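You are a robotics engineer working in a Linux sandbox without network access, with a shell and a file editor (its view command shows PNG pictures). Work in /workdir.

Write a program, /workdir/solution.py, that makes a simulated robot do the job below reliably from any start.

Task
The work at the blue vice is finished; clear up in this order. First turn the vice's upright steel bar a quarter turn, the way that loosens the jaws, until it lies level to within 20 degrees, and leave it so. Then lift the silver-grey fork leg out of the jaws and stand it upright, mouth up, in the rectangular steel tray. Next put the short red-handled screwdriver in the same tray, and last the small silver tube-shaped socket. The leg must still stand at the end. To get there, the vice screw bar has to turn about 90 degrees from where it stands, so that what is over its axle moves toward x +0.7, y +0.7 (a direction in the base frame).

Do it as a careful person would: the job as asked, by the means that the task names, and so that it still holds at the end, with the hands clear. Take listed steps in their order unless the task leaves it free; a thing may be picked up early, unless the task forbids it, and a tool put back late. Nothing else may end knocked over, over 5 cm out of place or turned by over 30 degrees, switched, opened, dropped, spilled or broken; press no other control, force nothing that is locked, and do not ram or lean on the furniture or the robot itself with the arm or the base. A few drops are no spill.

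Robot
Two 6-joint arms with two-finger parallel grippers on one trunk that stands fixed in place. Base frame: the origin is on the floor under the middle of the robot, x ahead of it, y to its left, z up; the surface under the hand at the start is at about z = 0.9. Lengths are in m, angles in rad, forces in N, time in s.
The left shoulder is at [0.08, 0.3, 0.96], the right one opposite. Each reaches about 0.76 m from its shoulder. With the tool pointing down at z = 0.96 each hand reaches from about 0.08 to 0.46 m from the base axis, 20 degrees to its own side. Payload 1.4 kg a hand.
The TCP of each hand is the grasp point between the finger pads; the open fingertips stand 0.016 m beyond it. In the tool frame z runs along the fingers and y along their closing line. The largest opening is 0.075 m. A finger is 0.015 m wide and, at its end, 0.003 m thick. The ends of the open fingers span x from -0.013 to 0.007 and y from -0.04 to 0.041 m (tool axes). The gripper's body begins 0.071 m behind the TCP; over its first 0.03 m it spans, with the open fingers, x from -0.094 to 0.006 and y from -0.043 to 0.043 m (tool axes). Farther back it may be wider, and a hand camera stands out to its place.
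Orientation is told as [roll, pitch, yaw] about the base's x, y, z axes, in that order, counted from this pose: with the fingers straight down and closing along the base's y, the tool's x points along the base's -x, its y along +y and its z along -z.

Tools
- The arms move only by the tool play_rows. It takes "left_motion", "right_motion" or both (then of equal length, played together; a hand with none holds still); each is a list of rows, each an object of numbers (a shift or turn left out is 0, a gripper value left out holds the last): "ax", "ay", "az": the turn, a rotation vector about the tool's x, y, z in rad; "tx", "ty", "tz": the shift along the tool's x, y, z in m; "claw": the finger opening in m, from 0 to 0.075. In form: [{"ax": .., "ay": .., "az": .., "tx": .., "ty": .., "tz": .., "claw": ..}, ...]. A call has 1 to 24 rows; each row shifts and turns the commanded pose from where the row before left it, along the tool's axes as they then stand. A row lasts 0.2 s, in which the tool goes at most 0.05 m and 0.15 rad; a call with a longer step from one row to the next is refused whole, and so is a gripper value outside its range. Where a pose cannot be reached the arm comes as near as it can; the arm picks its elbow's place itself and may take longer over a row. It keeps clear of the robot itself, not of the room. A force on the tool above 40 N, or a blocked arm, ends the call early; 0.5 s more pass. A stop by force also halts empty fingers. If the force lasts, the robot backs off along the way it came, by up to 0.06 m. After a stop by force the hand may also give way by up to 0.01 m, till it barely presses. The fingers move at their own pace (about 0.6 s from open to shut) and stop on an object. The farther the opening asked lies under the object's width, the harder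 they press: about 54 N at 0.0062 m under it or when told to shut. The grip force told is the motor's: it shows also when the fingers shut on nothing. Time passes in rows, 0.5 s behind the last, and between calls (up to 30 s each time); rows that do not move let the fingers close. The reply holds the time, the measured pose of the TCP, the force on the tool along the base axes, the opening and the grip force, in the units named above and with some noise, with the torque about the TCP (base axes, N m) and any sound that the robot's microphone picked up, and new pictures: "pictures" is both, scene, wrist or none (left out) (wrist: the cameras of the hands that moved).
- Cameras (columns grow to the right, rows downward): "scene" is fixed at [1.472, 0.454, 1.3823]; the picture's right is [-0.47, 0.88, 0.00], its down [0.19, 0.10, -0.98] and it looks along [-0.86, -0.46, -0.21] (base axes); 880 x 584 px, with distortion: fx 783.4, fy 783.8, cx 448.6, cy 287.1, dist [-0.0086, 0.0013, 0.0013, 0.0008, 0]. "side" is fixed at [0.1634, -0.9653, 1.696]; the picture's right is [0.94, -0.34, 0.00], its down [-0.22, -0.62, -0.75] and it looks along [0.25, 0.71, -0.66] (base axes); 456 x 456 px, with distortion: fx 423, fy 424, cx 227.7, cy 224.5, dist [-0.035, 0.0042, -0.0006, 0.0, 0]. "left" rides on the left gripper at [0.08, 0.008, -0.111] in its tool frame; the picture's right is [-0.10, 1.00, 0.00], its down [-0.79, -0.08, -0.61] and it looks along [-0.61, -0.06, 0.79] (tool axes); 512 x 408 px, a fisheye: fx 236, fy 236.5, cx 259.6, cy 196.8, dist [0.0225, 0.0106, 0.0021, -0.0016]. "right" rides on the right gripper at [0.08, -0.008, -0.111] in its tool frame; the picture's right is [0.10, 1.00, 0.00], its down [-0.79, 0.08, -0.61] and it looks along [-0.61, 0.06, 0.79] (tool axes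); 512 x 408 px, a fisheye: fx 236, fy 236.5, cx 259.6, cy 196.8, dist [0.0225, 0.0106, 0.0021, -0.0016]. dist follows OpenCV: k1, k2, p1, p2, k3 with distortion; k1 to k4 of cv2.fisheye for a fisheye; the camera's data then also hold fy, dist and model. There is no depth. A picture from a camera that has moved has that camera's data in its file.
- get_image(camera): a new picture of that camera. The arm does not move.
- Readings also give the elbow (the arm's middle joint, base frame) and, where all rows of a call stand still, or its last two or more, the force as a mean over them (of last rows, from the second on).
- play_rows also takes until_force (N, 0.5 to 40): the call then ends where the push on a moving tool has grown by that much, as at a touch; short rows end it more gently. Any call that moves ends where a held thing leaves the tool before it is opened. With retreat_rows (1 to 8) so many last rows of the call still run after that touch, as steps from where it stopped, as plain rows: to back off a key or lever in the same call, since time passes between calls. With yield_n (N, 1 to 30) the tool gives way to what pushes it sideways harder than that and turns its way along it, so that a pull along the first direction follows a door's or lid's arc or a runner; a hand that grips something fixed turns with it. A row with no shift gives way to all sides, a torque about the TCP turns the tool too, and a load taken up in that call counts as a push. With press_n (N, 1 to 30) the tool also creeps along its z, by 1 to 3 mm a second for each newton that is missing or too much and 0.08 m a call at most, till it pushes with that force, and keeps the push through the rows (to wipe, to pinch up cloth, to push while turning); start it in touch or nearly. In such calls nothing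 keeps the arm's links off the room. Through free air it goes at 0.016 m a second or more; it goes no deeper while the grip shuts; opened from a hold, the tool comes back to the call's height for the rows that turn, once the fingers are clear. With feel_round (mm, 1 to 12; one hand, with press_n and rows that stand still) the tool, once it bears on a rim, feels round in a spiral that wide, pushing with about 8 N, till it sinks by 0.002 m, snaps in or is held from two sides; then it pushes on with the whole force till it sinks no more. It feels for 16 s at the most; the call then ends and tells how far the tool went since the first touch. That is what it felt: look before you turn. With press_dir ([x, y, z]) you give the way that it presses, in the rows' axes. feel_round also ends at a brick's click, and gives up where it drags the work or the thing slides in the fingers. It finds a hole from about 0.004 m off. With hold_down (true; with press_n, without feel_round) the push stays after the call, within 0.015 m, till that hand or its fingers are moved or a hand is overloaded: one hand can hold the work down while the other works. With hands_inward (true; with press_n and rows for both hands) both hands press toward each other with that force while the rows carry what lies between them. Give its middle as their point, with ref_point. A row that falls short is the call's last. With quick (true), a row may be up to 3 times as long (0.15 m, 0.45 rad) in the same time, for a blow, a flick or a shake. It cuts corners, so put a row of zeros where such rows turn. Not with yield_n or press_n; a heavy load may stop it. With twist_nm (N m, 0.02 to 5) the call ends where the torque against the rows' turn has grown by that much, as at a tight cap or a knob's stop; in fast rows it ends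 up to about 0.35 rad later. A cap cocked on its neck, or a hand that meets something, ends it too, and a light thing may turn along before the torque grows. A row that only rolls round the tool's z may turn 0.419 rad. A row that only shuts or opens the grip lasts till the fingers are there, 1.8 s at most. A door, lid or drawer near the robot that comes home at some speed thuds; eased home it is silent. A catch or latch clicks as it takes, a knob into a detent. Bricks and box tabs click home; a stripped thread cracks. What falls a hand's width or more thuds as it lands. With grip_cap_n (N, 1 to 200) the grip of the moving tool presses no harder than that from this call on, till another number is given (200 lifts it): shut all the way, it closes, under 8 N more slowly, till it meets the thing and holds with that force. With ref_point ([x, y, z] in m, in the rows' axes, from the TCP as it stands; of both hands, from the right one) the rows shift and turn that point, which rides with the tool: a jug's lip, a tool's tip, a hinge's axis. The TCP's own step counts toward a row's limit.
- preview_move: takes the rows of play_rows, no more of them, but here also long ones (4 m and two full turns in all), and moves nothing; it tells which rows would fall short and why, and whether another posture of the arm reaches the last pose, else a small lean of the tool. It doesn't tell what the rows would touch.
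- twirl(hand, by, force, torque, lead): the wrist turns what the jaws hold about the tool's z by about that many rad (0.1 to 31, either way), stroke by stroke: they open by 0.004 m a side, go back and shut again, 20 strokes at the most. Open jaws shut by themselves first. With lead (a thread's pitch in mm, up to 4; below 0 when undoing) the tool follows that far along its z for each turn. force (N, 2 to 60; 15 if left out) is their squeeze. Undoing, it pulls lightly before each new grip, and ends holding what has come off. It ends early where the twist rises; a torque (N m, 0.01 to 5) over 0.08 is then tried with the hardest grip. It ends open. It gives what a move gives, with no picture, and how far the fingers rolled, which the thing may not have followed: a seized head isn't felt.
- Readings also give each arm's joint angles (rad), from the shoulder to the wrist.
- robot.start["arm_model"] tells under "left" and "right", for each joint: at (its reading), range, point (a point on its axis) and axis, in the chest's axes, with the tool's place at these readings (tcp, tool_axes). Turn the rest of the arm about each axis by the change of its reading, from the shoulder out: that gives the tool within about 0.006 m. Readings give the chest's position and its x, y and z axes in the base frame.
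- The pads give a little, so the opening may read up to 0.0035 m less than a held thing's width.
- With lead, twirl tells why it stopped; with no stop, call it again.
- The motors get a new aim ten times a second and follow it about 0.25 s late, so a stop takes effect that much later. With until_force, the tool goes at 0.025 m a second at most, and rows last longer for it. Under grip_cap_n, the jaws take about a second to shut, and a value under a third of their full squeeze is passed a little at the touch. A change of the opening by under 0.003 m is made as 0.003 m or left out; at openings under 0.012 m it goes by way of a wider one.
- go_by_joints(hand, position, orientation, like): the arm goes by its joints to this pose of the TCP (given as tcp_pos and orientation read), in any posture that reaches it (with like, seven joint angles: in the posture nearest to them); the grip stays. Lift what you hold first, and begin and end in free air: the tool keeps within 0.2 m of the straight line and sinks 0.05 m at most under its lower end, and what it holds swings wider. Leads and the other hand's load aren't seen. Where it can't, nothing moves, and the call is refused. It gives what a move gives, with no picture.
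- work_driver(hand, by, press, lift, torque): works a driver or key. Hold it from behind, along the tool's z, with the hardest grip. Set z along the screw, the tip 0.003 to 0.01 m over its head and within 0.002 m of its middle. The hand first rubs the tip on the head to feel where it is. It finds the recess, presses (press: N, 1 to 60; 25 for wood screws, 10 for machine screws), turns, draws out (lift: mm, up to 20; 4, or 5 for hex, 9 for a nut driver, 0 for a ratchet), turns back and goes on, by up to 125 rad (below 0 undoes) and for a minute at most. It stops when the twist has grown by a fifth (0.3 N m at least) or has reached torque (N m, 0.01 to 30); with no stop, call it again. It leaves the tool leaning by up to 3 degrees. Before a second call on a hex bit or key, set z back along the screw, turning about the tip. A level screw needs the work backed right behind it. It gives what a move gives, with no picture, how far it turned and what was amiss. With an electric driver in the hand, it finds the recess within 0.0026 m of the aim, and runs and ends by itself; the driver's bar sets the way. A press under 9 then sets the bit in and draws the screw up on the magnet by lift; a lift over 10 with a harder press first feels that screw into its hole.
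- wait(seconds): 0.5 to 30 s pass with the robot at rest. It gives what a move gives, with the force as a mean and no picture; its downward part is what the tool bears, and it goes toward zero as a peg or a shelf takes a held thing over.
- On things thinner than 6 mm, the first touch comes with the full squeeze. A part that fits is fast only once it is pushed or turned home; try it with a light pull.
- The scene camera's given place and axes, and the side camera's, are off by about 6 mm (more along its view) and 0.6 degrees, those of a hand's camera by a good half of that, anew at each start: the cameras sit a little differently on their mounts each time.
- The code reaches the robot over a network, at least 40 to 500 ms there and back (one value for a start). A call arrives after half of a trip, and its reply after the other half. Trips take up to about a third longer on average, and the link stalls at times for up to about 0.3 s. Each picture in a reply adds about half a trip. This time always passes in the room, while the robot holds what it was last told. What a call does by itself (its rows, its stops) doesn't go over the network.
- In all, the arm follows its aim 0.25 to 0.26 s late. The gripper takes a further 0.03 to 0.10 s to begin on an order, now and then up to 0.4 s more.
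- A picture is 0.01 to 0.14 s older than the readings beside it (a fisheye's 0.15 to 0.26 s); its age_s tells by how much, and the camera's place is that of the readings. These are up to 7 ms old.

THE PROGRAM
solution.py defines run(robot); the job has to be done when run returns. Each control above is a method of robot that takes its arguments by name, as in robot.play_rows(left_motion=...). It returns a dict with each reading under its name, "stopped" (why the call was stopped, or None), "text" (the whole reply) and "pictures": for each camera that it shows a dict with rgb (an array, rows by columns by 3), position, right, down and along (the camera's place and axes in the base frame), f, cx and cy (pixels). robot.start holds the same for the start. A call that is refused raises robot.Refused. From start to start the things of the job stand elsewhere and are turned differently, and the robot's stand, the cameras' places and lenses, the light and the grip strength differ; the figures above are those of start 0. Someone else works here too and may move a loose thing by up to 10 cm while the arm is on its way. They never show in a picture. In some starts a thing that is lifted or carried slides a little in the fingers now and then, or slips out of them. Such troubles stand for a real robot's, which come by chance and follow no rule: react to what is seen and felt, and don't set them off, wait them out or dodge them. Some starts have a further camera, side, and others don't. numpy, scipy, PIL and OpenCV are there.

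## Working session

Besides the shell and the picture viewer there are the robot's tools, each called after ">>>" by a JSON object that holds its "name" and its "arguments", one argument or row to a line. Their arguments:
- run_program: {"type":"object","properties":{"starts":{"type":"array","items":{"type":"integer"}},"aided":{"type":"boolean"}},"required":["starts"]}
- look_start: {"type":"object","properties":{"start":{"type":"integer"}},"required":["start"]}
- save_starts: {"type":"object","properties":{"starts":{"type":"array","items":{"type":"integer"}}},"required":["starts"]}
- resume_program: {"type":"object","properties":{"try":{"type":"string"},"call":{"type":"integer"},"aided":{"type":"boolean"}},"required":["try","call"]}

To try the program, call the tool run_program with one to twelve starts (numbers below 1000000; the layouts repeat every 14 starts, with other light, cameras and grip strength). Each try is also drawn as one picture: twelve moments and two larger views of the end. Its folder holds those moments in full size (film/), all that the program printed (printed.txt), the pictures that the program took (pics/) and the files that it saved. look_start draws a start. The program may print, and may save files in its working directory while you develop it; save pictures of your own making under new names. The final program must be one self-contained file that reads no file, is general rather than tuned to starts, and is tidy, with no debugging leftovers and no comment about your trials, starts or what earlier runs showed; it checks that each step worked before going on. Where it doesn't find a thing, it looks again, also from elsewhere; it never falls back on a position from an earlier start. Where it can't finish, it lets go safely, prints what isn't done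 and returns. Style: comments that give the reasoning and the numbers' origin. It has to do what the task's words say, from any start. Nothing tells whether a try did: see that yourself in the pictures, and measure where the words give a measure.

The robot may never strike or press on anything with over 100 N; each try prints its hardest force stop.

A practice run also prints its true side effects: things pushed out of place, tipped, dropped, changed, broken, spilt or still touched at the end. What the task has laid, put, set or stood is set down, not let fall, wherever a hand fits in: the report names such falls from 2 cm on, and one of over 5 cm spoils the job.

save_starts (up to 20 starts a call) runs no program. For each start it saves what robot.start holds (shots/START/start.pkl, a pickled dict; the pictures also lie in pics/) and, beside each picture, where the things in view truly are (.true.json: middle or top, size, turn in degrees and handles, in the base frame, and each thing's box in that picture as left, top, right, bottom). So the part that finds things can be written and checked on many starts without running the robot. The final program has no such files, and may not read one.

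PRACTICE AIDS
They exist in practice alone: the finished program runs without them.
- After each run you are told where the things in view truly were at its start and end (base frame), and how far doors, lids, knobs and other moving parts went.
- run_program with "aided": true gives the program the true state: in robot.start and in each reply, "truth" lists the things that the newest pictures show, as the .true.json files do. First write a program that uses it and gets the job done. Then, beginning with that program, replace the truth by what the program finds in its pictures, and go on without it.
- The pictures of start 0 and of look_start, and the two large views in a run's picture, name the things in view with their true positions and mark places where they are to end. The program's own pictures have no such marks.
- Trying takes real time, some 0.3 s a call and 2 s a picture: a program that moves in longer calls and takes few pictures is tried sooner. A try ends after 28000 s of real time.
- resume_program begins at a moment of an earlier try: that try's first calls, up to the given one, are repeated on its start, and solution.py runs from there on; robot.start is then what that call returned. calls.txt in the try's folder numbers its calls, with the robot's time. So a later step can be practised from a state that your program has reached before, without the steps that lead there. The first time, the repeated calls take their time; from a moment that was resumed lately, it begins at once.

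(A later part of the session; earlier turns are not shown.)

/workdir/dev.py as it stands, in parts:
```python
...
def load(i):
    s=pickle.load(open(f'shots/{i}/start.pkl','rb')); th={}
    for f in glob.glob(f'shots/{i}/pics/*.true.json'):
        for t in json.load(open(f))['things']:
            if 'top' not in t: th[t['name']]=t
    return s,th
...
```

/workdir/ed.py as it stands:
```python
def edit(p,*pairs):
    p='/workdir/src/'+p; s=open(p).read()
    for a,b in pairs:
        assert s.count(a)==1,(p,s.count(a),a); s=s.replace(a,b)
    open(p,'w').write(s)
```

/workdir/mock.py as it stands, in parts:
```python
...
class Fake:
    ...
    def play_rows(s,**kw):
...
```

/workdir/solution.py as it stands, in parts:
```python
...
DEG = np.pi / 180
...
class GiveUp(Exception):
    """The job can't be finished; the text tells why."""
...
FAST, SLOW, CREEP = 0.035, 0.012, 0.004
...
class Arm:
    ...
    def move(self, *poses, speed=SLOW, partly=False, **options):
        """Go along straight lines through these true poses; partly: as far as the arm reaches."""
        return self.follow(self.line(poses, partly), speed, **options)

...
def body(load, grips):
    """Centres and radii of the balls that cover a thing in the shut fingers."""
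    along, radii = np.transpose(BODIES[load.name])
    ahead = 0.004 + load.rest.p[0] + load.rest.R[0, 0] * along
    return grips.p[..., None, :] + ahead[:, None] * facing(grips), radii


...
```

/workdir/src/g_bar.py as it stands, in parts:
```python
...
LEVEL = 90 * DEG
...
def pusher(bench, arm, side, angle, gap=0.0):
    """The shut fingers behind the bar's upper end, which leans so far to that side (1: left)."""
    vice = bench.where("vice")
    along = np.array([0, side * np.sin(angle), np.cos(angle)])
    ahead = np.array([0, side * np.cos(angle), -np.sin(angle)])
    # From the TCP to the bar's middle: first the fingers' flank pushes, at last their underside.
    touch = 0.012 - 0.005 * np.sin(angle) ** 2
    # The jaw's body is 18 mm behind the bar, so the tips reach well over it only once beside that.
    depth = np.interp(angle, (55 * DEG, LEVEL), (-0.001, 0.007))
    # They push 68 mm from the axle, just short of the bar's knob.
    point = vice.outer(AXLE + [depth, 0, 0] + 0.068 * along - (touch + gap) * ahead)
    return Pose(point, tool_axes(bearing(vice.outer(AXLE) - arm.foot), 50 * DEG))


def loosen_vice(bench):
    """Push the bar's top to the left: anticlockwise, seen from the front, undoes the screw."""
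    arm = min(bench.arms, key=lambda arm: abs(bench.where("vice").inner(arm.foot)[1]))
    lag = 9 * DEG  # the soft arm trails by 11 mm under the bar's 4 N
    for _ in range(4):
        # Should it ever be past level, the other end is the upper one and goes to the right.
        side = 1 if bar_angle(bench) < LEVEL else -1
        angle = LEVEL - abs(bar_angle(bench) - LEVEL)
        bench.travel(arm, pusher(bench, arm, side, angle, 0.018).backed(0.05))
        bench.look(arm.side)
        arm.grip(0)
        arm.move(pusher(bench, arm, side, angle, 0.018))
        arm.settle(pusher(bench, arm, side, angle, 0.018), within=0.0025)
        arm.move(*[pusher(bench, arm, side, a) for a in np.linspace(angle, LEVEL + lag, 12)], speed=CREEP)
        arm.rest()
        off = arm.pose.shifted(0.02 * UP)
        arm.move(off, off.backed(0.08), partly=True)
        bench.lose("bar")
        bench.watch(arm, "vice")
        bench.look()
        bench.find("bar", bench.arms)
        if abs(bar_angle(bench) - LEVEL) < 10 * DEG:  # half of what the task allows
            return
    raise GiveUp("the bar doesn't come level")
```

View /workdir/runs/032_start125/v009_left.jpg

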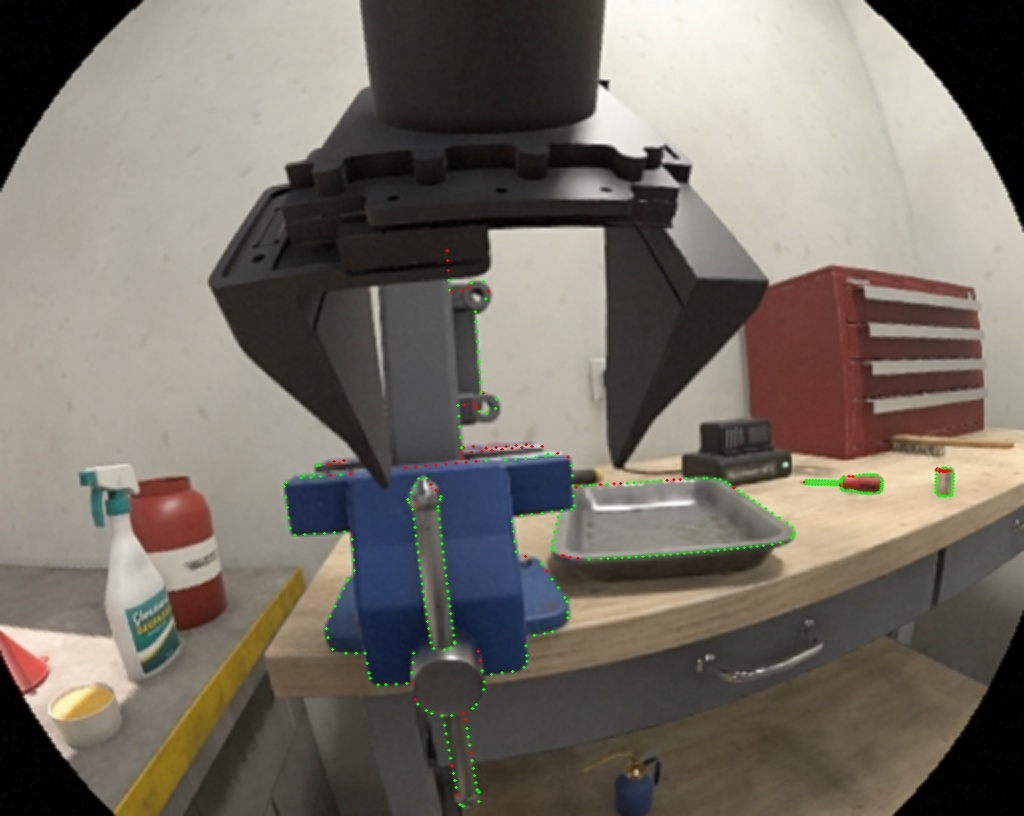

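View /workdir/runs/032_start125/v023_left.jpg

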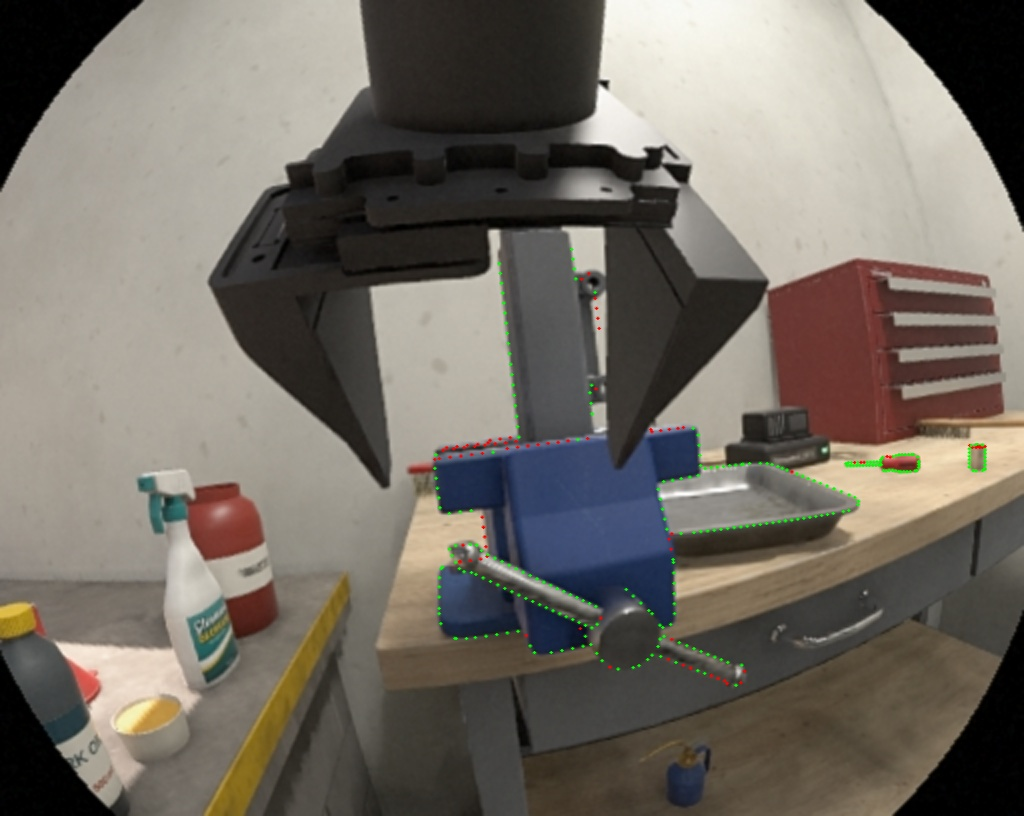

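```bash
cd /workdir && cat src/a_geometry.py | sed -n 100,276p
```

```text
    def lean(self):
        return np.arccos(min(self.R[2, 2], 1.0))


def told_pose(position, axes):
    """A pose as the robot tells it: its axes are rounded, so they are made square again."""
    return Pose(position, Rotation.from_matrix(np.transpose(axes)).as_matrix())


def lever(offset):
    """Matrix that carries a twist over to a point at this offset."""
    carried = np.eye(6)
    carried[:3, 3:] = np.cross(offset, np.eye(3))
    return carried


# --------------------------------------------------------------------------------- solid models

class Shape:
    """A solid made of convex parts, each a colour name with its corner points in mm.

    A row of edges holds the part's number, the edge's two ends and the planes of its two faces.
    """

    def __init__(self, parts):
        self.colours = np.array([colour for colour, _ in parts] + ["none"])
        corners = np.concatenate([points for _, points in parts]) / 1000
        self.middle, self.size = (corners.min(0) + corners.max(0)) / 2, norm(np.ptp(corners, axis=0))
        self.planes, edges = [], []
        for part, (_, points) in enumerate(parts):
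            hull = ConvexHull(points / 1000)
            faces = hull.equations
            self.planes.append(np.unique(faces.round(6), axis=0))
            for face, neighbours in enumerate(hull.neighbors):
                for corner, other in enumerate(neighbours):
                    if other > face and faces[face, :3] @ faces[other, :3] < 0.9999:
                        ends = hull.points[np.delete(hull.simplices[face], corner)]
                        edges.append(np.r_[part, ends.ravel(), faces[face], faces[other]])
        self.edges = np.array(edges)

    def distance(self, points):
        """A lower bound of each point's distance from the solid."""
        return np.min([(points @ e[:, :3].T + e[:, 3]).max(-1) for e in self.planes], axis=0)

    def cast(self, eye, rays):
        """For each part and ray, the multiple of the ray at which it enters the part."""
        depth = np.empty((len(self.planes), len(rays)))
        for part, e in enumerate(self.planes):
            slope = rays @ e[:, :3].T + 1e-12
            at = -(e[:, :3] @ eye + e[:, 3]) / slope
            enter = np.where(slope < 0, at, -np.inf).max(1)
            leave = np.where(slope > 0, at, np.inf).min(1)
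            depth[part] = np.where((enter < leave) & (enter > 0), enter, np.inf)
        return depth

    def outline(self, eye, spacing):
        """Points on the visible outlines, spacing rad apart: place, normal, colour in and out."""
        edges = self.edges
        edges = edges[(edges[:, 7:11] @ np.r_[eye, 1]) * (edges[:, 11:] @ np.r_[eye, 1]) < 0]
        lengths = norm(unit(edges[:, 1:4] - eye) - unit(edges[:, 4:7] - eye)) / spacing
        marks = np.r_[0, np.cumsum(lengths)]
        steps = np.arange(0.5, marks[-1])
        index = np.searchsorted(marks, steps) - 1
        edges, share = edges[index], (steps - marks[index]) / lengths[index]
        part, along = edges[:, 0].astype(int), edges[:, 4:7] - edges[:, 1:4]
        points = edges[:, 1:4] + along * share[:, None]
        normals = unit(np.cross(along, points - eye))
        normals *= np.sign((normals * (edges[:, 7:10] + edges[:, 11:14])).sum(1))[:, None]
        # An edge shows if a ray just inside it meets its own part first and one just outside it
        # meets another colour, no nearer (4 mm allow for parts that touch).
        reach = norm(points - eye)
        aside = normals * reach[:, None] * spacing / 6
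        within, without = (self.cast(eye, points - eye + s * aside) for s in (-1, 1))
        behind = self.colours[np.where(np.isfinite(without.min(0)), without.argmin(0), -1)]
        shows = (np.isfinite(within.min(0)) & (within.argmin(0) == part)
                 & (behind != self.colours[part]) & (without.min(0) > 1 - 0.004 / reach))
        return points[shows], normals[shows], self.colours[part][shows], behind[shows]


def box(xs, ys, zs):
    """All points with these coordinates."""
    return np.array(list(itertools.product(xs, ys, zs)), float)


def prism(profile, half_width):
    """An (x, z) profile drawn out along y."""
    return np.array([[x, y, z] for x, z in profile for y in (-half_width, half_width)], float)


def slab(outline, bottom, top):
    """An (x, y) outline drawn out along z."""
    return np.array([[x, y, z] for x, y in outline for z in (bottom, top)], float)


def lathe(profile, sides=20):
    """A (z, radius) profile spun about z."""
    angles = np.arange(sides) * 2 * np.pi / sides
    return np.array([[r * np.cos(a), r * np.sin(a), z] for z, r in profile for a in angles])


def lathe_x(profile, sides=14):
    """An (x, radius) profile spun about x."""
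    return lathe(profile, sides)[:, [2, 0, 1]]


def padded(points, radius):
    """Corner points grown by a radius, which bevels the edges."""
    ways = np.array([way for way in itertools.product((-1, 0, 1), repeat=3) if np.abs(way).sum() in (1, 2)])
    return (points[:, None] + radius * unit(ways)).reshape(-1, 3)


def rounded(half_x, half_y, radius, steps=7):
    """Outline of a rectangle with round corners."""
    quarter = np.linspace(0, np.pi / 2, steps)
    return np.array([[sx * (half_x - radius + radius * np.cos(a)),
                      sy * (half_y - radius + radius * np.sin(a))]
                     for sx in (-1, 1) for sy in (-1, 1) for a in quarter])


# All sizes are those of the things themselves, measured in calibrated pictures.
# Vice: the origin is on the bench under the clamped leg, x runs from the bar into the bench.
# Its parts: foot, body, fixed and moving jaw, their two heads and plates, slide and screw.
VICE = Shape([
    ("blue", slab(rounded(63.5, 83.8, 18.5, 4) + [76.8, 0], 0, 13)),
    ("blue", padded(box((36.5, 128.4), (-34, 34), (13, 63.7)), 7)),
    ("blue", padded(prism([(36.5, 63.7), (72, 63.7), (49.6, 118), (36.5, 118)], 34), 7)),
    ("blue", padded(prism([(-30, 33), (-70.7, 33), (-70.7, 64.6), (-48.5, 121), (-30, 121)], 33), 4)),
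    ("blue", box((26.7, 44), (-70.6, 70.6), (98, 123.7))),
    ("blue", box((-44, -26.7), (-70.6, 70.6), (98, 123.7))),
    ("steel", box((19, 26.7), (-71, 71), (101, 123.8))),
    ("steel", box((-26.7, -19), (-71, 71), (101, 123.8))),
    ("steel", box((-30, 36), (-21.6, 21.6), (28, 62))),
    ("steel", lathe_x([(-104, 14.5), (-71, 14.5)]) + [0, 0, 46])])
JAW_TOP = 0.124
SLIDE_TOP = 0.062  # the clamped leg stands on the vice's slide
AXLE = np.array([-0.093, 0.0, 0.046])  # middle of the bar, in the vice's frame

# Bar: the origin is on its axle, z runs along it; a rod and a knob on each side of the screw.
BAR = Shape([("steel", lathe([(s * 14, 4.7), (s * 73, 4.7)], 12)) for s in (-1, 1)]
            + [("steel", lathe([(s * 71, 4.7), (s * 75, 6.2), (s * 83, 1)], 12)) for s in (-1, 1)])

# Leg: the origin is the grip point, on the round tube between the upper lug and the flare.
# Its parts: square foot, tube, flare, three lugs and their two webs.
GRIP_HEIGHT = 0.255
LEG = Shape([("steel", part - [0, 0, 1000 * GRIP_HEIGHT]) for part in (
    slab(rounded(19.4, 19.4, 4.2, 2), 0, 181),
    lathe([(181, 19), (264, 19)], 24),
    lathe([(264, 19), (291, 24.5), (324, 24.5)], 24),
    lathe_x([(-7, 7.8), (7, 7.8)]) + [0, 30, 227.3],
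    lathe_x([(-7, 5.8), (7, 5.8)]) + [0, -36, 92.5],
    lathe_x([(-7, 5.8), (7, 5.8)]) + [0, -36, 156],
    box((-4, 4), (0, 31), (221.4, 233.4)),
    box((-4, 4), (-33.6, 0), (92.5, 156.7)))])

# Tray: only the rim's outer edge is modelled; the origin is on the bench, x is the short way.
TRAY_RIM, TRAY_FLOOR = np.array([0.1025, 0.1405]), np.array([0.0765, 0.1145])  # half sizes
TRAY_CORNER, FLOOR_HEIGHT, RIM_HEIGHT = 0.035, 0.004, 0.033
TRAY = Shape([("grey", 1000 * slab(rounded(*TRAY_RIM, TRAY_CORNER), RIM_HEIGHT - 0.002, RIM_HEIGHT))])

# Screwdriver: the origin is in the middle of the handle, x runs to the tip.
DRIVER = Shape([("red", lathe_x([(-28, 6), (-25, 10.5), (-19, 12), (0, 12), (14, 9)])),
                ("red", lathe_x([(14, 9), (22, 10.5), (28, 8)])),
                ("steel", lathe_x([(28, 2.5), (82, 2.5)], 8))])

# Socket: the origin is in its middle, x runs to its mouth.  Its side mirrors the bench, so the rim
# and the hole show best.
SOCKET = Shape([("steel", lathe_x([(-16, 11.5), (15, 11.5)], 20)),
                ("grey", lathe_x([(15, 11.5), (16, 11.5)], 20)),
                ("dark", lathe_x([(16, 8.5), (16.2, 8.5)], 20))])

# How the small things rest: the height of their middles, and their axes at a yaw of zero.
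LYING, STANDING = Pose(0.012 * UP), Pose(0.016 * UP, turn([0, -90 * DEG, 0]))

# The wide open fingers in the tool's frame, as cross-sections at the tip and 24 and 51 mm from it.
FINGER_SECTIONS = [box((-5.5, 7), (37.5, 40.6), [16]), box((-18, 7), (37.5, 45.5), [-8]),
                   box((-39, 7), (37.5, 56.3), [-35])]
FINGERS = Shape([("dark", np.concatenate(FINGER_SECTIONS[i:i + 2]) * [1, s, 1]) for i in (0, 1) for s in (-1, 1)])
```

```bash
cd /workdir && cat dbg.py; cat summ.py; cat show.sh; cat build.sh
```

```text
# ---------------------------------------------------------------- development wrapper (not in the final file)
import pickle as _pk, time as _time, traceback as _tb
np.set_printoptions(precision=1, suppress=True, linewidth=200)
_LOG = open('dbg.txt', 'w'); _REC = []; _S = dict(n=0, job=None, truth={})
_TN = {'fork leg': 'leg', 'small steel tray': 'tray', 'red screwdriver': 'screwdriver', '16 mm socket': 'socket', 'vice screw bar': 'bar'}
def _log(*a): print(*a, file=_LOG, flush=True)
def _i(v): return '(%s)' % ','.join('%.0f' % x for x in v)
def _q(r, side): return np.array(r[side + '_joint angles'])[JOINTS]
def _strip(r):
    r = dict(r); r['pictures'] = {c: dict(p, rgb=cv2.imencode('.png', p['rgb'])[1]) for c, p in (r.get('pictures') or {}).items()}; return r
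class _Robot:
    def __init__(s, robot): s._r = robot; s.start = robot.start; s.Refused = robot.Refused; _REC.append(('start', {}, _strip(robot.start)))
    def __getattr__(s, name):
        def call(**kw):
            r = getattr(s._r, name)(**kw); _S['n'] += 1; _REC.append((name, kw, _strip(r)))
            if name == 'play_rows':
                side = 'left' if 'left_motion' in kw else 'right'; rows = kw[side + '_motion']; arm = _S['job'].belief.arms[side]
                rd = Pose(r[side + '_tcp_pos'], Rotation.from_euler('xyz', r[side + '_orientation']).as_matrix() @ TOOL_DOWN); lag = rd.twist_to(arm.aim)
                import sys; f = sys._getframe(2); st = []
                while f and len(st) < 7: st.append(f.f_code.co_name); f = f.f_back
                extra = {k: v for k, v in r.items() if not k.startswith(("left_", "right_", "chest")) and "allow a turn" not in k and k not in ('text', 'time', 'pictures', 'truth', 'stopped')}
                st = [x for x in st if x not in ('follow', 'g', 'run', 'move', '<module>', '<lambda>')][:2]
                _log('%3d %s %s n%d' % (_S['n'], side[0], '<'.join(st), len(rows)), 'true', _i(arm.true_pose(np.array(r[side + '_joint angles'])[JOINTS]).p * 1000), 'lag', _i(lag[:3] * 1000), (lag[3:] / DEG).round(1),
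                     'w%.1f' % (r[side + '_grip_width'] * 1000), 'el%.2f' % r[side + '_joint angles'][3], 'STOP ' + r['stopped'] if r['stopped'] else '', extra or '')
            if r.get('pictures') and r.get('truth'):
                o = []
                for t in r['truth']:
                    if t['name'] in _TN and 'top' not in t:
                        v = (t['now'] - 2250,) if 'now' in t else (*[round(1000 * c) for c in t['centre']], t['yaw'], t['tilt'])
                        if _S['truth'].get(t['name']) != v: o.append('%s %s' % (_TN[t['name']], v)); _S['truth'][t['name']] = v
                if o: _log('      TRUTH', '; '.join(o))
            return r
        return call
def _est(job):
    o = []
    for n, off in (('vice', [0, 0, 0]), ('leg', [0, 0, .162 - GRIP_HEIGHT]), ('tray', [0, 0, .016]), ('screwdriver', [.027, 0, 0]), ('socket', [0, 0, 0])):
        if n in job.belief.frames: p = job.where(n); o.append('%s %s y%.0f t%.1f' % (n[:4], _i(p.outer(off) * 1000), p.yaw / DEG, p.lean / DEG) if n != 'socket' else 'sock %s %s' % (_i(p.p * 1000), 'up' if p.R[2, 0] > .7 else 'y%.0f' % (p.yaw / DEG)))
    if 'bar' in job.belief.frames: o.append('bar %.0f' % (bar_angle(job) / DEG))
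    return '; '.join(o)
def _draw(p, fits):
    s = 2 if p.fisheye or p.camera == 'side' else 1.2
    im = cv2.resize((255 * (np.clip(p.rgb[..., ::-1], 0, 255) / 255) ** .8).astype(np.uint8), None, fx=s, fy=s, interpolation=cv2.INTER_CUBIC)
    for f in fits:
        if f.visible >= 8 and hasattr(f, 'agreeing') and len(f.agreeing) == len(f.points):
            for a, g in zip(f.pixels(f.twist, f.points), f.agreeing):
                cv2.circle(im, tuple((((a + .5) * s - .5) * 16).astype(int)), 16, ((0, 255, 0) if f.trusted else (0, 255, 255)) if g else (0, 0, 255), -1, cv2.LINE_AA, 4)
    return im[::-1, ::-1] if p.fisheye else im
def _wrap(cls, name, after):
    f = getattr(cls, name)
    def g(self, *a, **k):
        r = f(self, *a, **k); after(self, r, *a, **k); return r
    g.__name__ = name; setattr(cls, name, g)
def _after_look(job, r, *a, **k):
    for p in job.pictures:
        fs = [(n, f) for n, l in job.fits.items() for f in l if f.picture is p]
        _log('      look', p.camera, ' | '.join('%s%s %.2f/%d d%.1f' % (n[:4], '' if f.trusted else '*', f.share, f.visible, norm(f.twist[:3]) * 1000) for n, f in fs if f.visible >= 8))
        cv2.imwrite('v%03d_%s.jpg' % (_S['n'], p.camera), _draw(p, [f for _, f in fs]))
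    _log('      EST', _est(job))
_wrap(Bench, 'look', _after_look)
_wrap(Sight, 'discover', lambda s, r, pics, name, *a: _log('      discover', name, [p.camera for p in pics], r, _est(_S['job'])))
_init = Bench.__init__
def _init2(self, robot): _S['job'] = self; _init(self, robot)
Bench.__init__ = _init2
_run = run
def run(robot):
    t0 = _time.process_time()
    try: _run(_Robot(robot))
    except Exception: _log(_tb.format_exc()); print(_tb.format_exc()[-600:])
    _log('END cpu %.0f' % (_time.process_time() - t0), _est(_S['job'])); _pk.dump(_REC, open('rec.pkl', 'wb'))
# per-run summary from rec.pkl (aided): moves by "someone", slips, slides
import pickle,sys,glob,re,numpy as np
for d in sorted(sum((glob.glob('runs/%s*'%a) for a in sys.argv[1:]),[])):
    L=open(d+'/dbg.txt').read().split('\n'); o=[]; T={}; tcp=None; g=None; last=''
    for l in L:
        m=re.match(r'\s*(\d+) (\w) (\S+) n\d+ true \((.*?)\) lag \((.*?)\)',l)
        if m:
            n=int(m[1]); fn=m[3]
            if not fn.startswith('rest'): last=fn; tcp=np.array(eval(m[4]),float); lag=eval(m[5])
            if 'STOP' in l: o.append('%d %s STOP %s'%(n,fn,l.split('STOP')[1].split('): ')[-1][:22]))
            if fn=='grip<take': g=tcp.copy(),dict(T)
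            if fn.startswith('grip<let_go'): g=None
            if fn.startswith('carry_leg') and max(map(abs,lag))>14: o.append('%d leglag %s'%(n,lag))
        if 'TRUTH' in l:
            for nm,v in re.findall(r'(\w+) \((.*?)\)',l):
                v=np.array(eval('['+v+']'),float); old=T.get(nm); T[nm]=v
                if nm=='leg' and last.startswith('carry_leg') and v[4]>1: o.append('%d leglean %d'%(n,v[4]))
                if nm=='tray' and old is not None and np.hypot(*(v-old)[:2])>2.5: o.append('%d tray moved %.0f'%(n,np.hypot(*(v-old)[:2])))
                if nm in('screwdriver','socket') and old is not None:
                    if g is not None and v[2]>935: 
                        s=v[2]-g[1][nm][2]-(tcp[2]-g[0][2])
                        if abs(s)>4 or nm=='socket' and v[4]>4: o.append('%d %s slid z%.0f tilt%d'%(n,nm[:4],s,v[4]))
                    elif g is None and np.hypot(*(v-old)[:2])>8 and not last.startswith('grip<let_go'): o.append('%d %s moved %.0f in %s to %s'%(n,nm[:4],np.hypot(*(v-old)[:2]),last,v[:2].astype(int)))
                    if nm=='socket' and g is None and v[4]>20 and old[4]<20: o.append('%d socket lies'%n)
    print(d[5:],n,open(d+'/printed.txt').read().strip()[-90:],'|','; '.join(o))
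#!/bin/bash
# show.sh RUN_GLOB FROM TO [l] : condensed log
for d in /workdir/runs/$1*; do echo "== $d"; awk -v a=${2:-0} -v b=${3:-9999} -v l=${4:-n} '{ if ($1 ~ /^[0-9]+$/) n=$1; if (n>=a && n<=b) { if ($1=="look" && l=="n") next; if ($3 ~ /^rest<take/) next; print } }' $d/dbg.txt | cut -c1-210; done
#!/bin/bash
cd /workdir; cat src/[a-z]_*.py > core.py
if [ "$1" = final ]; then cp core.py solution.py; else cat core.py dbg.py > solution.py; fi
python -c "import ast;ast.parse(open('solution.py').read())"
```

```bash
cd /workdir && cat > tmp/mk.py <<'EOF'
import pickle
R=pickle.load(open('runs/032_start125/rec.pkl','rb'))
for i in (12,13,14,15):
    n,kw,r=R[i]; print(i,n,len(kw.get('left_motion',[])),{k:r[k] for k in ('time','left_tcp_pos','left_orientation','left_force','left_moment','left_joint angles')})
print(R[14][2]['text'][:900])
rows=R[14][1]['left_motion']
open('solution.py','w').write('''
import cv2
ROWS=%r
def run(robot):
    for i in range(0,len(ROWS),2):
        r=robot.play_rows(left_motion=ROWS[i:i+2],pictures="wrist")
        print(i,r["left_tcp_pos"],r["left_force"],r["stopped"],[t["now"] for t in r.get("truth",[]) if "now" in t and "bar" in t["name"]])
        cv2.imwrite("w%%02d.png"%%i,r["pictures"]["left"]["rgb"][::-1,::-1,::-1])
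        if i==4:
            for c in ("scene","side","right"):
                p=robot.get_image(camera=c); cv2.imwrite("c_%%s.png"%%c,p["pictures"][c]["rgb"][:,:,::-1])
        if r["stopped"]: break
'''%rows)
EOF
python tmp/mk.py
```

```text
12 play_rows 3 {'time': 42.4, 'left_tcp_pos': [0.3973, 0.2395, 1.0124], 'left_orientation': [-0.012, -0.872, -0.063], 'left_force': [-0.2, -1.0, 2.6], 'left_moment': [0.0, 0.06, 0.04], 'left_joint angles': [0.215, -0.326, 0.0, 2.173, 0.426, 1.674, 0.098]}
13 play_rows 24 {'time': 47.8, 'left_tcp_pos': [0.3979, 0.3119, 0.9921], 'left_orientation': [-0.061, -0.874, -0.054], 'left_force': [-1.7, -3.3, 3.8], 'left_moment': [-0.06, 0.09, 0.03], 'left_joint angles': [-0.113, -0.33, 0.0, 2.257, 0.354, 1.382, -0.108]}
14 play_rows 14 {'time': 51.3, 'left_tcp_pos': [0.3946, 0.3065, 0.9859], 'left_orientation': [-0.192, -0.915, -0.019], 'left_force': [-0.2, -0.7, 1.1], 'left_moment': [-0.21, 0.13, -0.07], 'left_joint angles': [-0.171, -0.349, 0.0, 2.323, 0.284, 1.229, -0.122]}
15 play_rows 1 {'time': 52.1, 'left_tcp_pos': [0.3955, 0.3078, 0.9865], 'left_orientation': [-0.184, -0.92, -0.021], 'left_force': [-2.2, -1.1, 1.5], 'left_moment': [-0.08, 0.14, 0.02], 'left_joint angles': [-0.171, -0.349, 0.0, 2.323, 0.279, 1.237, -0.122]}
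time: 51.3
left_tcp_pos: [0.3946, 0.3065, 0.9859]
left_orientation: [-0.192, -0.915, -0.019]
left_force: [-0.2, -0.7, 1.1]
left_moment: [-0.21, 0.13, -0.07]
left_grip_width: 0.0
left_finger_force: 0.1
left_joint angles: [-0.171, -0.349, 0.0, 2.323, 0.284, 1.229, -0.122]
left_elbow: [-0.009, 0.2878, 1.208]
right_tcp_pos: [0.2504, -0.299, 1.098]
right_orientation: [0.002, -0.605, 0.002]
right_force: [0.6, -0.3, 0.5]
right_moment: [0.05, 0.0, 0.0]
right_grip_width: 0.0751
right_finger_force: 0.1
right_joint angles: [0.003, -0.567, 0.0, 1.799, 1.302, 1.571, 0.002]
right_elbow: [-0.062, -0.3001, 1.1829]
left joints allow a turn about the tool's z of: [1.92, -2.269]
chest position: [0.0001, 0.0001, 0.96]
chest axes: [[1.0, -0.0001, -0.0001], [0.0001, 1.0, 0.0], [0.0001, 0.0, 1.0]]
stops so far: 1, the hardest at 45 N
stopped in row 14 (left hand): the force on the tool passed its limit at 45 N
```

>>> {"name": "resume_program", "arguments": {
  "try": "032_start125",
  "call": 13,
  "aided": true
}}

```text
start 125: the program ran to its end; ended at 55 s after 10 calls; force stops 0; side effects: bench vice jaw is still touched; bench vice screw is still touched; picture: runs/033_start125/film.png
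truly, at the start (base frame, m): vice screw bar middle [0.389, 0.27, 0.946], turned to 2250.0 degrees (shut 0.0, open 200.0); fork leg middle [0.481, 0.27, 1.124], turned 0.0 degrees; small steel tray top [0.647, 0.049, 0.904], turned 72.0 degrees; red screwdriver middle [0.665, -0.255, 0.912], turned 34.0 degrees; small steel tray middle [0.647, 0.049, 0.916], turned 72.0 degrees; 16 mm socket middle [0.553, -0.339, 0.916], turned 152.0 degrees; vice jaw middle [0.464, 0.27, 0.97], slid to 0.0375 (shut 0.0, open 0.08); oil bottle cap middle [0.46, 0.68, 0.935], turned -20.0 degrees; fork oil bottle middle [0.46, 0.68, 0.845], turned -20.0 degrees; new oil seal middle [0.17, 0.63, 0.755], turned 0.0 degrees; open grease tub middle [0.58, 0.68, 0.768], turned 0.0 degrees; new oil seal middle [0.12, 0.63, 0.755], turned 0.0 degrees; dust seal middle [0.175, 0.69, 0.756], turned 0.0 degrees; dust seal middle [0.12, 0.69, 0.756], turned 0.0 degrees; fork cap bolt middle [0.17, 0.745, 0.761], turned 0.0 degrees; left workbench drawer middle [0.695, -0.021, 0.778], slid to 0.0 (shut 0.0, open 0.415)
truly, at the end (base frame, m): vice screw bar middle [0.388, 0.27, 0.946], turned to 2302.0 degrees (shut 0.0, open 200.0); fork leg middle [0.48, 0.27, 1.124], turned 0.0 degrees; small steel tray top [0.647, 0.049, 0.904], turned 72.0 degrees; red screwdriver middle [0.665, -0.255, 0.912], turned 34.0 degrees; small steel tray middle [0.647, 0.049, 0.916], turned 72.0 degrees; 16 mm socket middle [0.553, -0.339, 0.916], turned 152.0 degrees; vice jaw middle [0.463, 0.27, 0.97], slid to 0.0384 (shut 0.0, open 0.08); oil bottle cap middle [0.46, 0.68, 0.935], turned -20.0 degrees; fork oil bottle middle [0.46, 0.68, 0.845], turned -20.0 degrees
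truly, parts that move: vice screw bar turns from 0 (shut) to 200 (open) degrees: 2250 at the start, 2250 to 2302 on the way, 2302 at the end; vice jaw slides from 0 (shut) to 80 (open) mm: 37.5 at the start, 37.5 to 38.4 on the way, 38.4 at the end; left workbench drawer slides from 0 (shut) to 415 (open) mm: 0 at the start, 0 to 0 on the way, 0 at the end
0 [0.3984, 0.3125, 0.9914] [-4.7, -2.7, 8.2] None [2299.9]
2 [0.3985, 0.313, 0.9909] [-7.8, -3.6, 11.2] None [2300.3]
4 [0.3989, 0.3134, 0.9887] [-10.9, -3.7, 13.8] None [2300.7]
6 [0.399, 0.3135, 0.9866] [-15.5, -2.9, 16.6] None [2301.0]
8 [0.3994, 0.3138, 0.9862] [-19.0, -3.1, 20.8] None [2301.4]
10 [0.3994, 0.3137, 0.9853] [-24.0, -2.3, 26.6] None [2301.7]
12 [0.3995, 0.3136, 0.9848] [-28.7, -0.3, 25.6] None [2302.0]
```

```bash
cd /workdir && ./build.sh final && python -c "
import cv2,numpy as np
d='runs/033_start125/'
a=cv2.imread(d+'w04.png'); b=cv2.imread(d+'c_scene.png'); c=cv2.imread(d+'c_side.png'); e=cv2.imread(d+'c_right.png')
print(a.shape,b.shape,c.shape,e.shape)
cv2.imwrite('tmp/a.png',cv2.resize(a[130:330,130:380],None,fx=4,fy=4,interpolation=cv2.INTER_CUBIC))
cv2.imwrite('tmp/b.png',np.hstack([cv2.resize(c,(816,816)),cv2.resize(e[::-1,::-1],None,fx=2,fy=2)]))
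"
```

```text
(408, 512, 3) (584, 880, 3) (456, 456, 3) (408, 512, 3)
```

View /workdir/tmp/a.png

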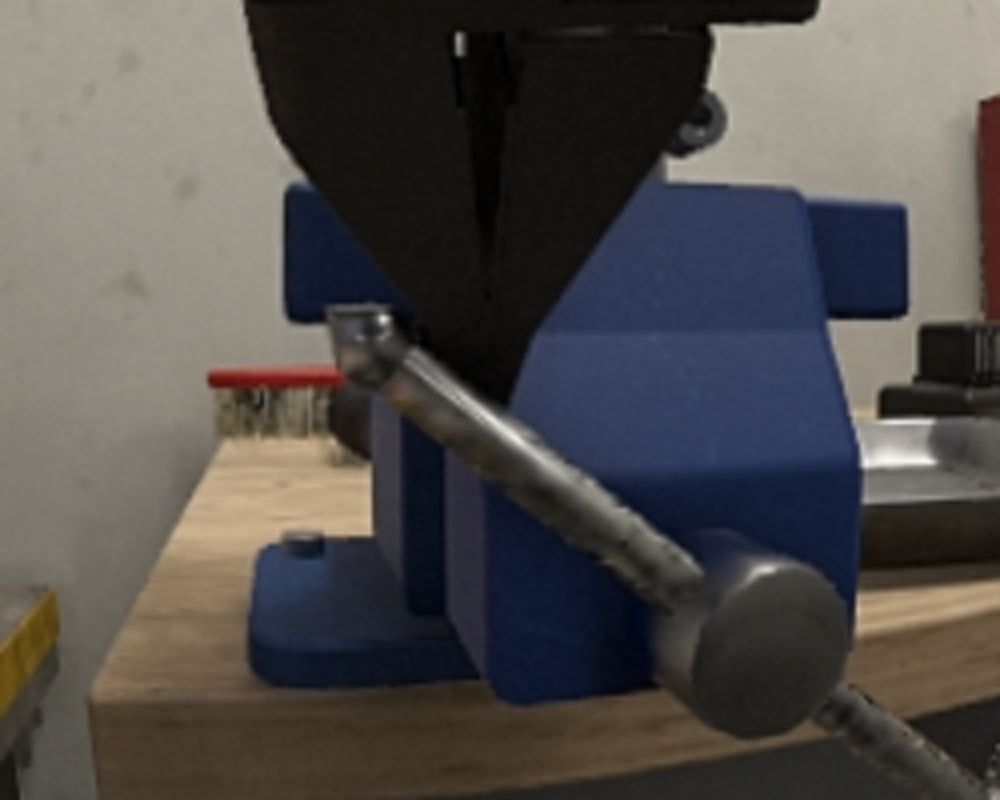

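View /workdir/tmp/b.png

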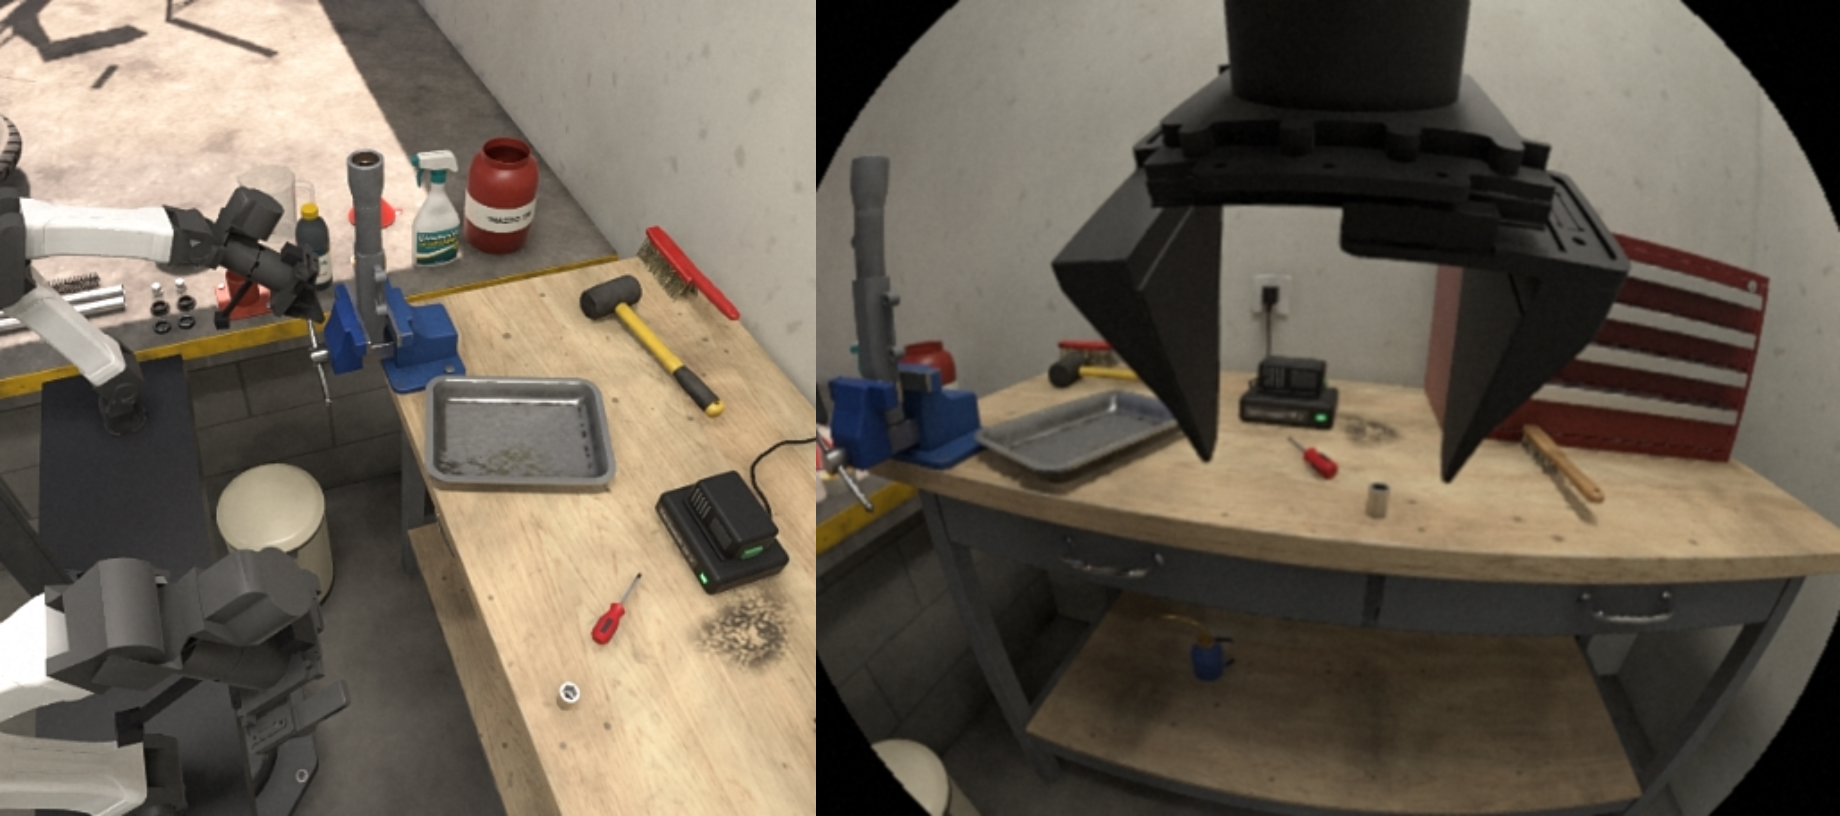

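```bash
cd /workdir && cp -r src tmp/src_v6 && python - <<'EOF'
from ed import edit
edit('g_bar.py',
('''    # The jaw's body is 18 mm behind the bar, so the tips reach well over it only once beside that.
    depth = np.interp(angle, (55 * DEG, LEVEL), (-0.001, 0.007))
''','''    # The tips stand 16 mm beyond the TCP and the jaw's body 18 mm behind the bar, so they reach well
    # over the bar only once they are beside that body.
    depth = np.interp(angle, (65 * DEG, 100 * DEG), (-0.004, 0.006))
'''),
('''        arm.move(*[pusher(bench, arm, side, a) for a in np.linspace(angle, LEVEL + lag, 12)], speed=CREEP)
''','''        arc = [pusher(bench, arm, side, a) for a in np.linspace(angle, LEVEL + lag, 12)]
        arm.move(*arc, speed=CREEP, until_force=20)  # more than the bar and the joints' friction together
'''))
EOF
cat src/j_run.py; ./build.sh && cat >> solution.py <<'EOF'
def stand_leg(*a): raise GiveUp("bar only")
EOF
```

```text
# -------------------------------------------------------------------------------- the whole job

def check(bench):
    """Look once more, with the hands clear, whether all of it still holds; only a standing leg is found."""
    for arm in bench.arms:
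        bench.watch(arm, "tray")
    bench.lose("bar")
    bench.look()
    for name in ("bar", "tray", "leg", "screwdriver", "socket"):
        bench.find(name, bench.arms)
    if abs(bar_angle(bench) - LEVEL) > 20 * DEG:
        raise GiveUp("the bar isn't level")
    for name in ("leg", "screwdriver", "socket"):
        if not bench.sight.in_tray(bench.where(name).p):
            raise GiveUp(f"the {name} isn't in the tray")


def run(robot):
    """Do the steps in the task's order; where one can't be finished, draw back and say what is left."""
    bench = Bench(robot)
    steps = [("find the things", bench.survey),
             ("loosen the vice", lambda: loosen_vice(bench)),
             ("stand the leg in the tray", lambda: stand_leg(bench)),
             ("put the screwdriver in the tray", lambda: stow(bench, "screwdriver")),
             ("put the socket in the tray", lambda: stow(bench, "socket")),
             ("pass the last check", lambda: check(bench))]
    for done, (_, step) in enumerate(steps):
        try:
            step()
        except (GiveUp, robot.Refused) as why:
            print(f"Stopped, as {why}. Not done: {', '.join(text for text, _ in steps[done:])}.")
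            for arm in bench.arms:  # each step has let go of what it held
                with contextlib.suppress(GiveUp, robot.Refused):
                    bench.travel(arm, bench.drawn_back(arm, 0.0))
            return
    print("Done.")
```

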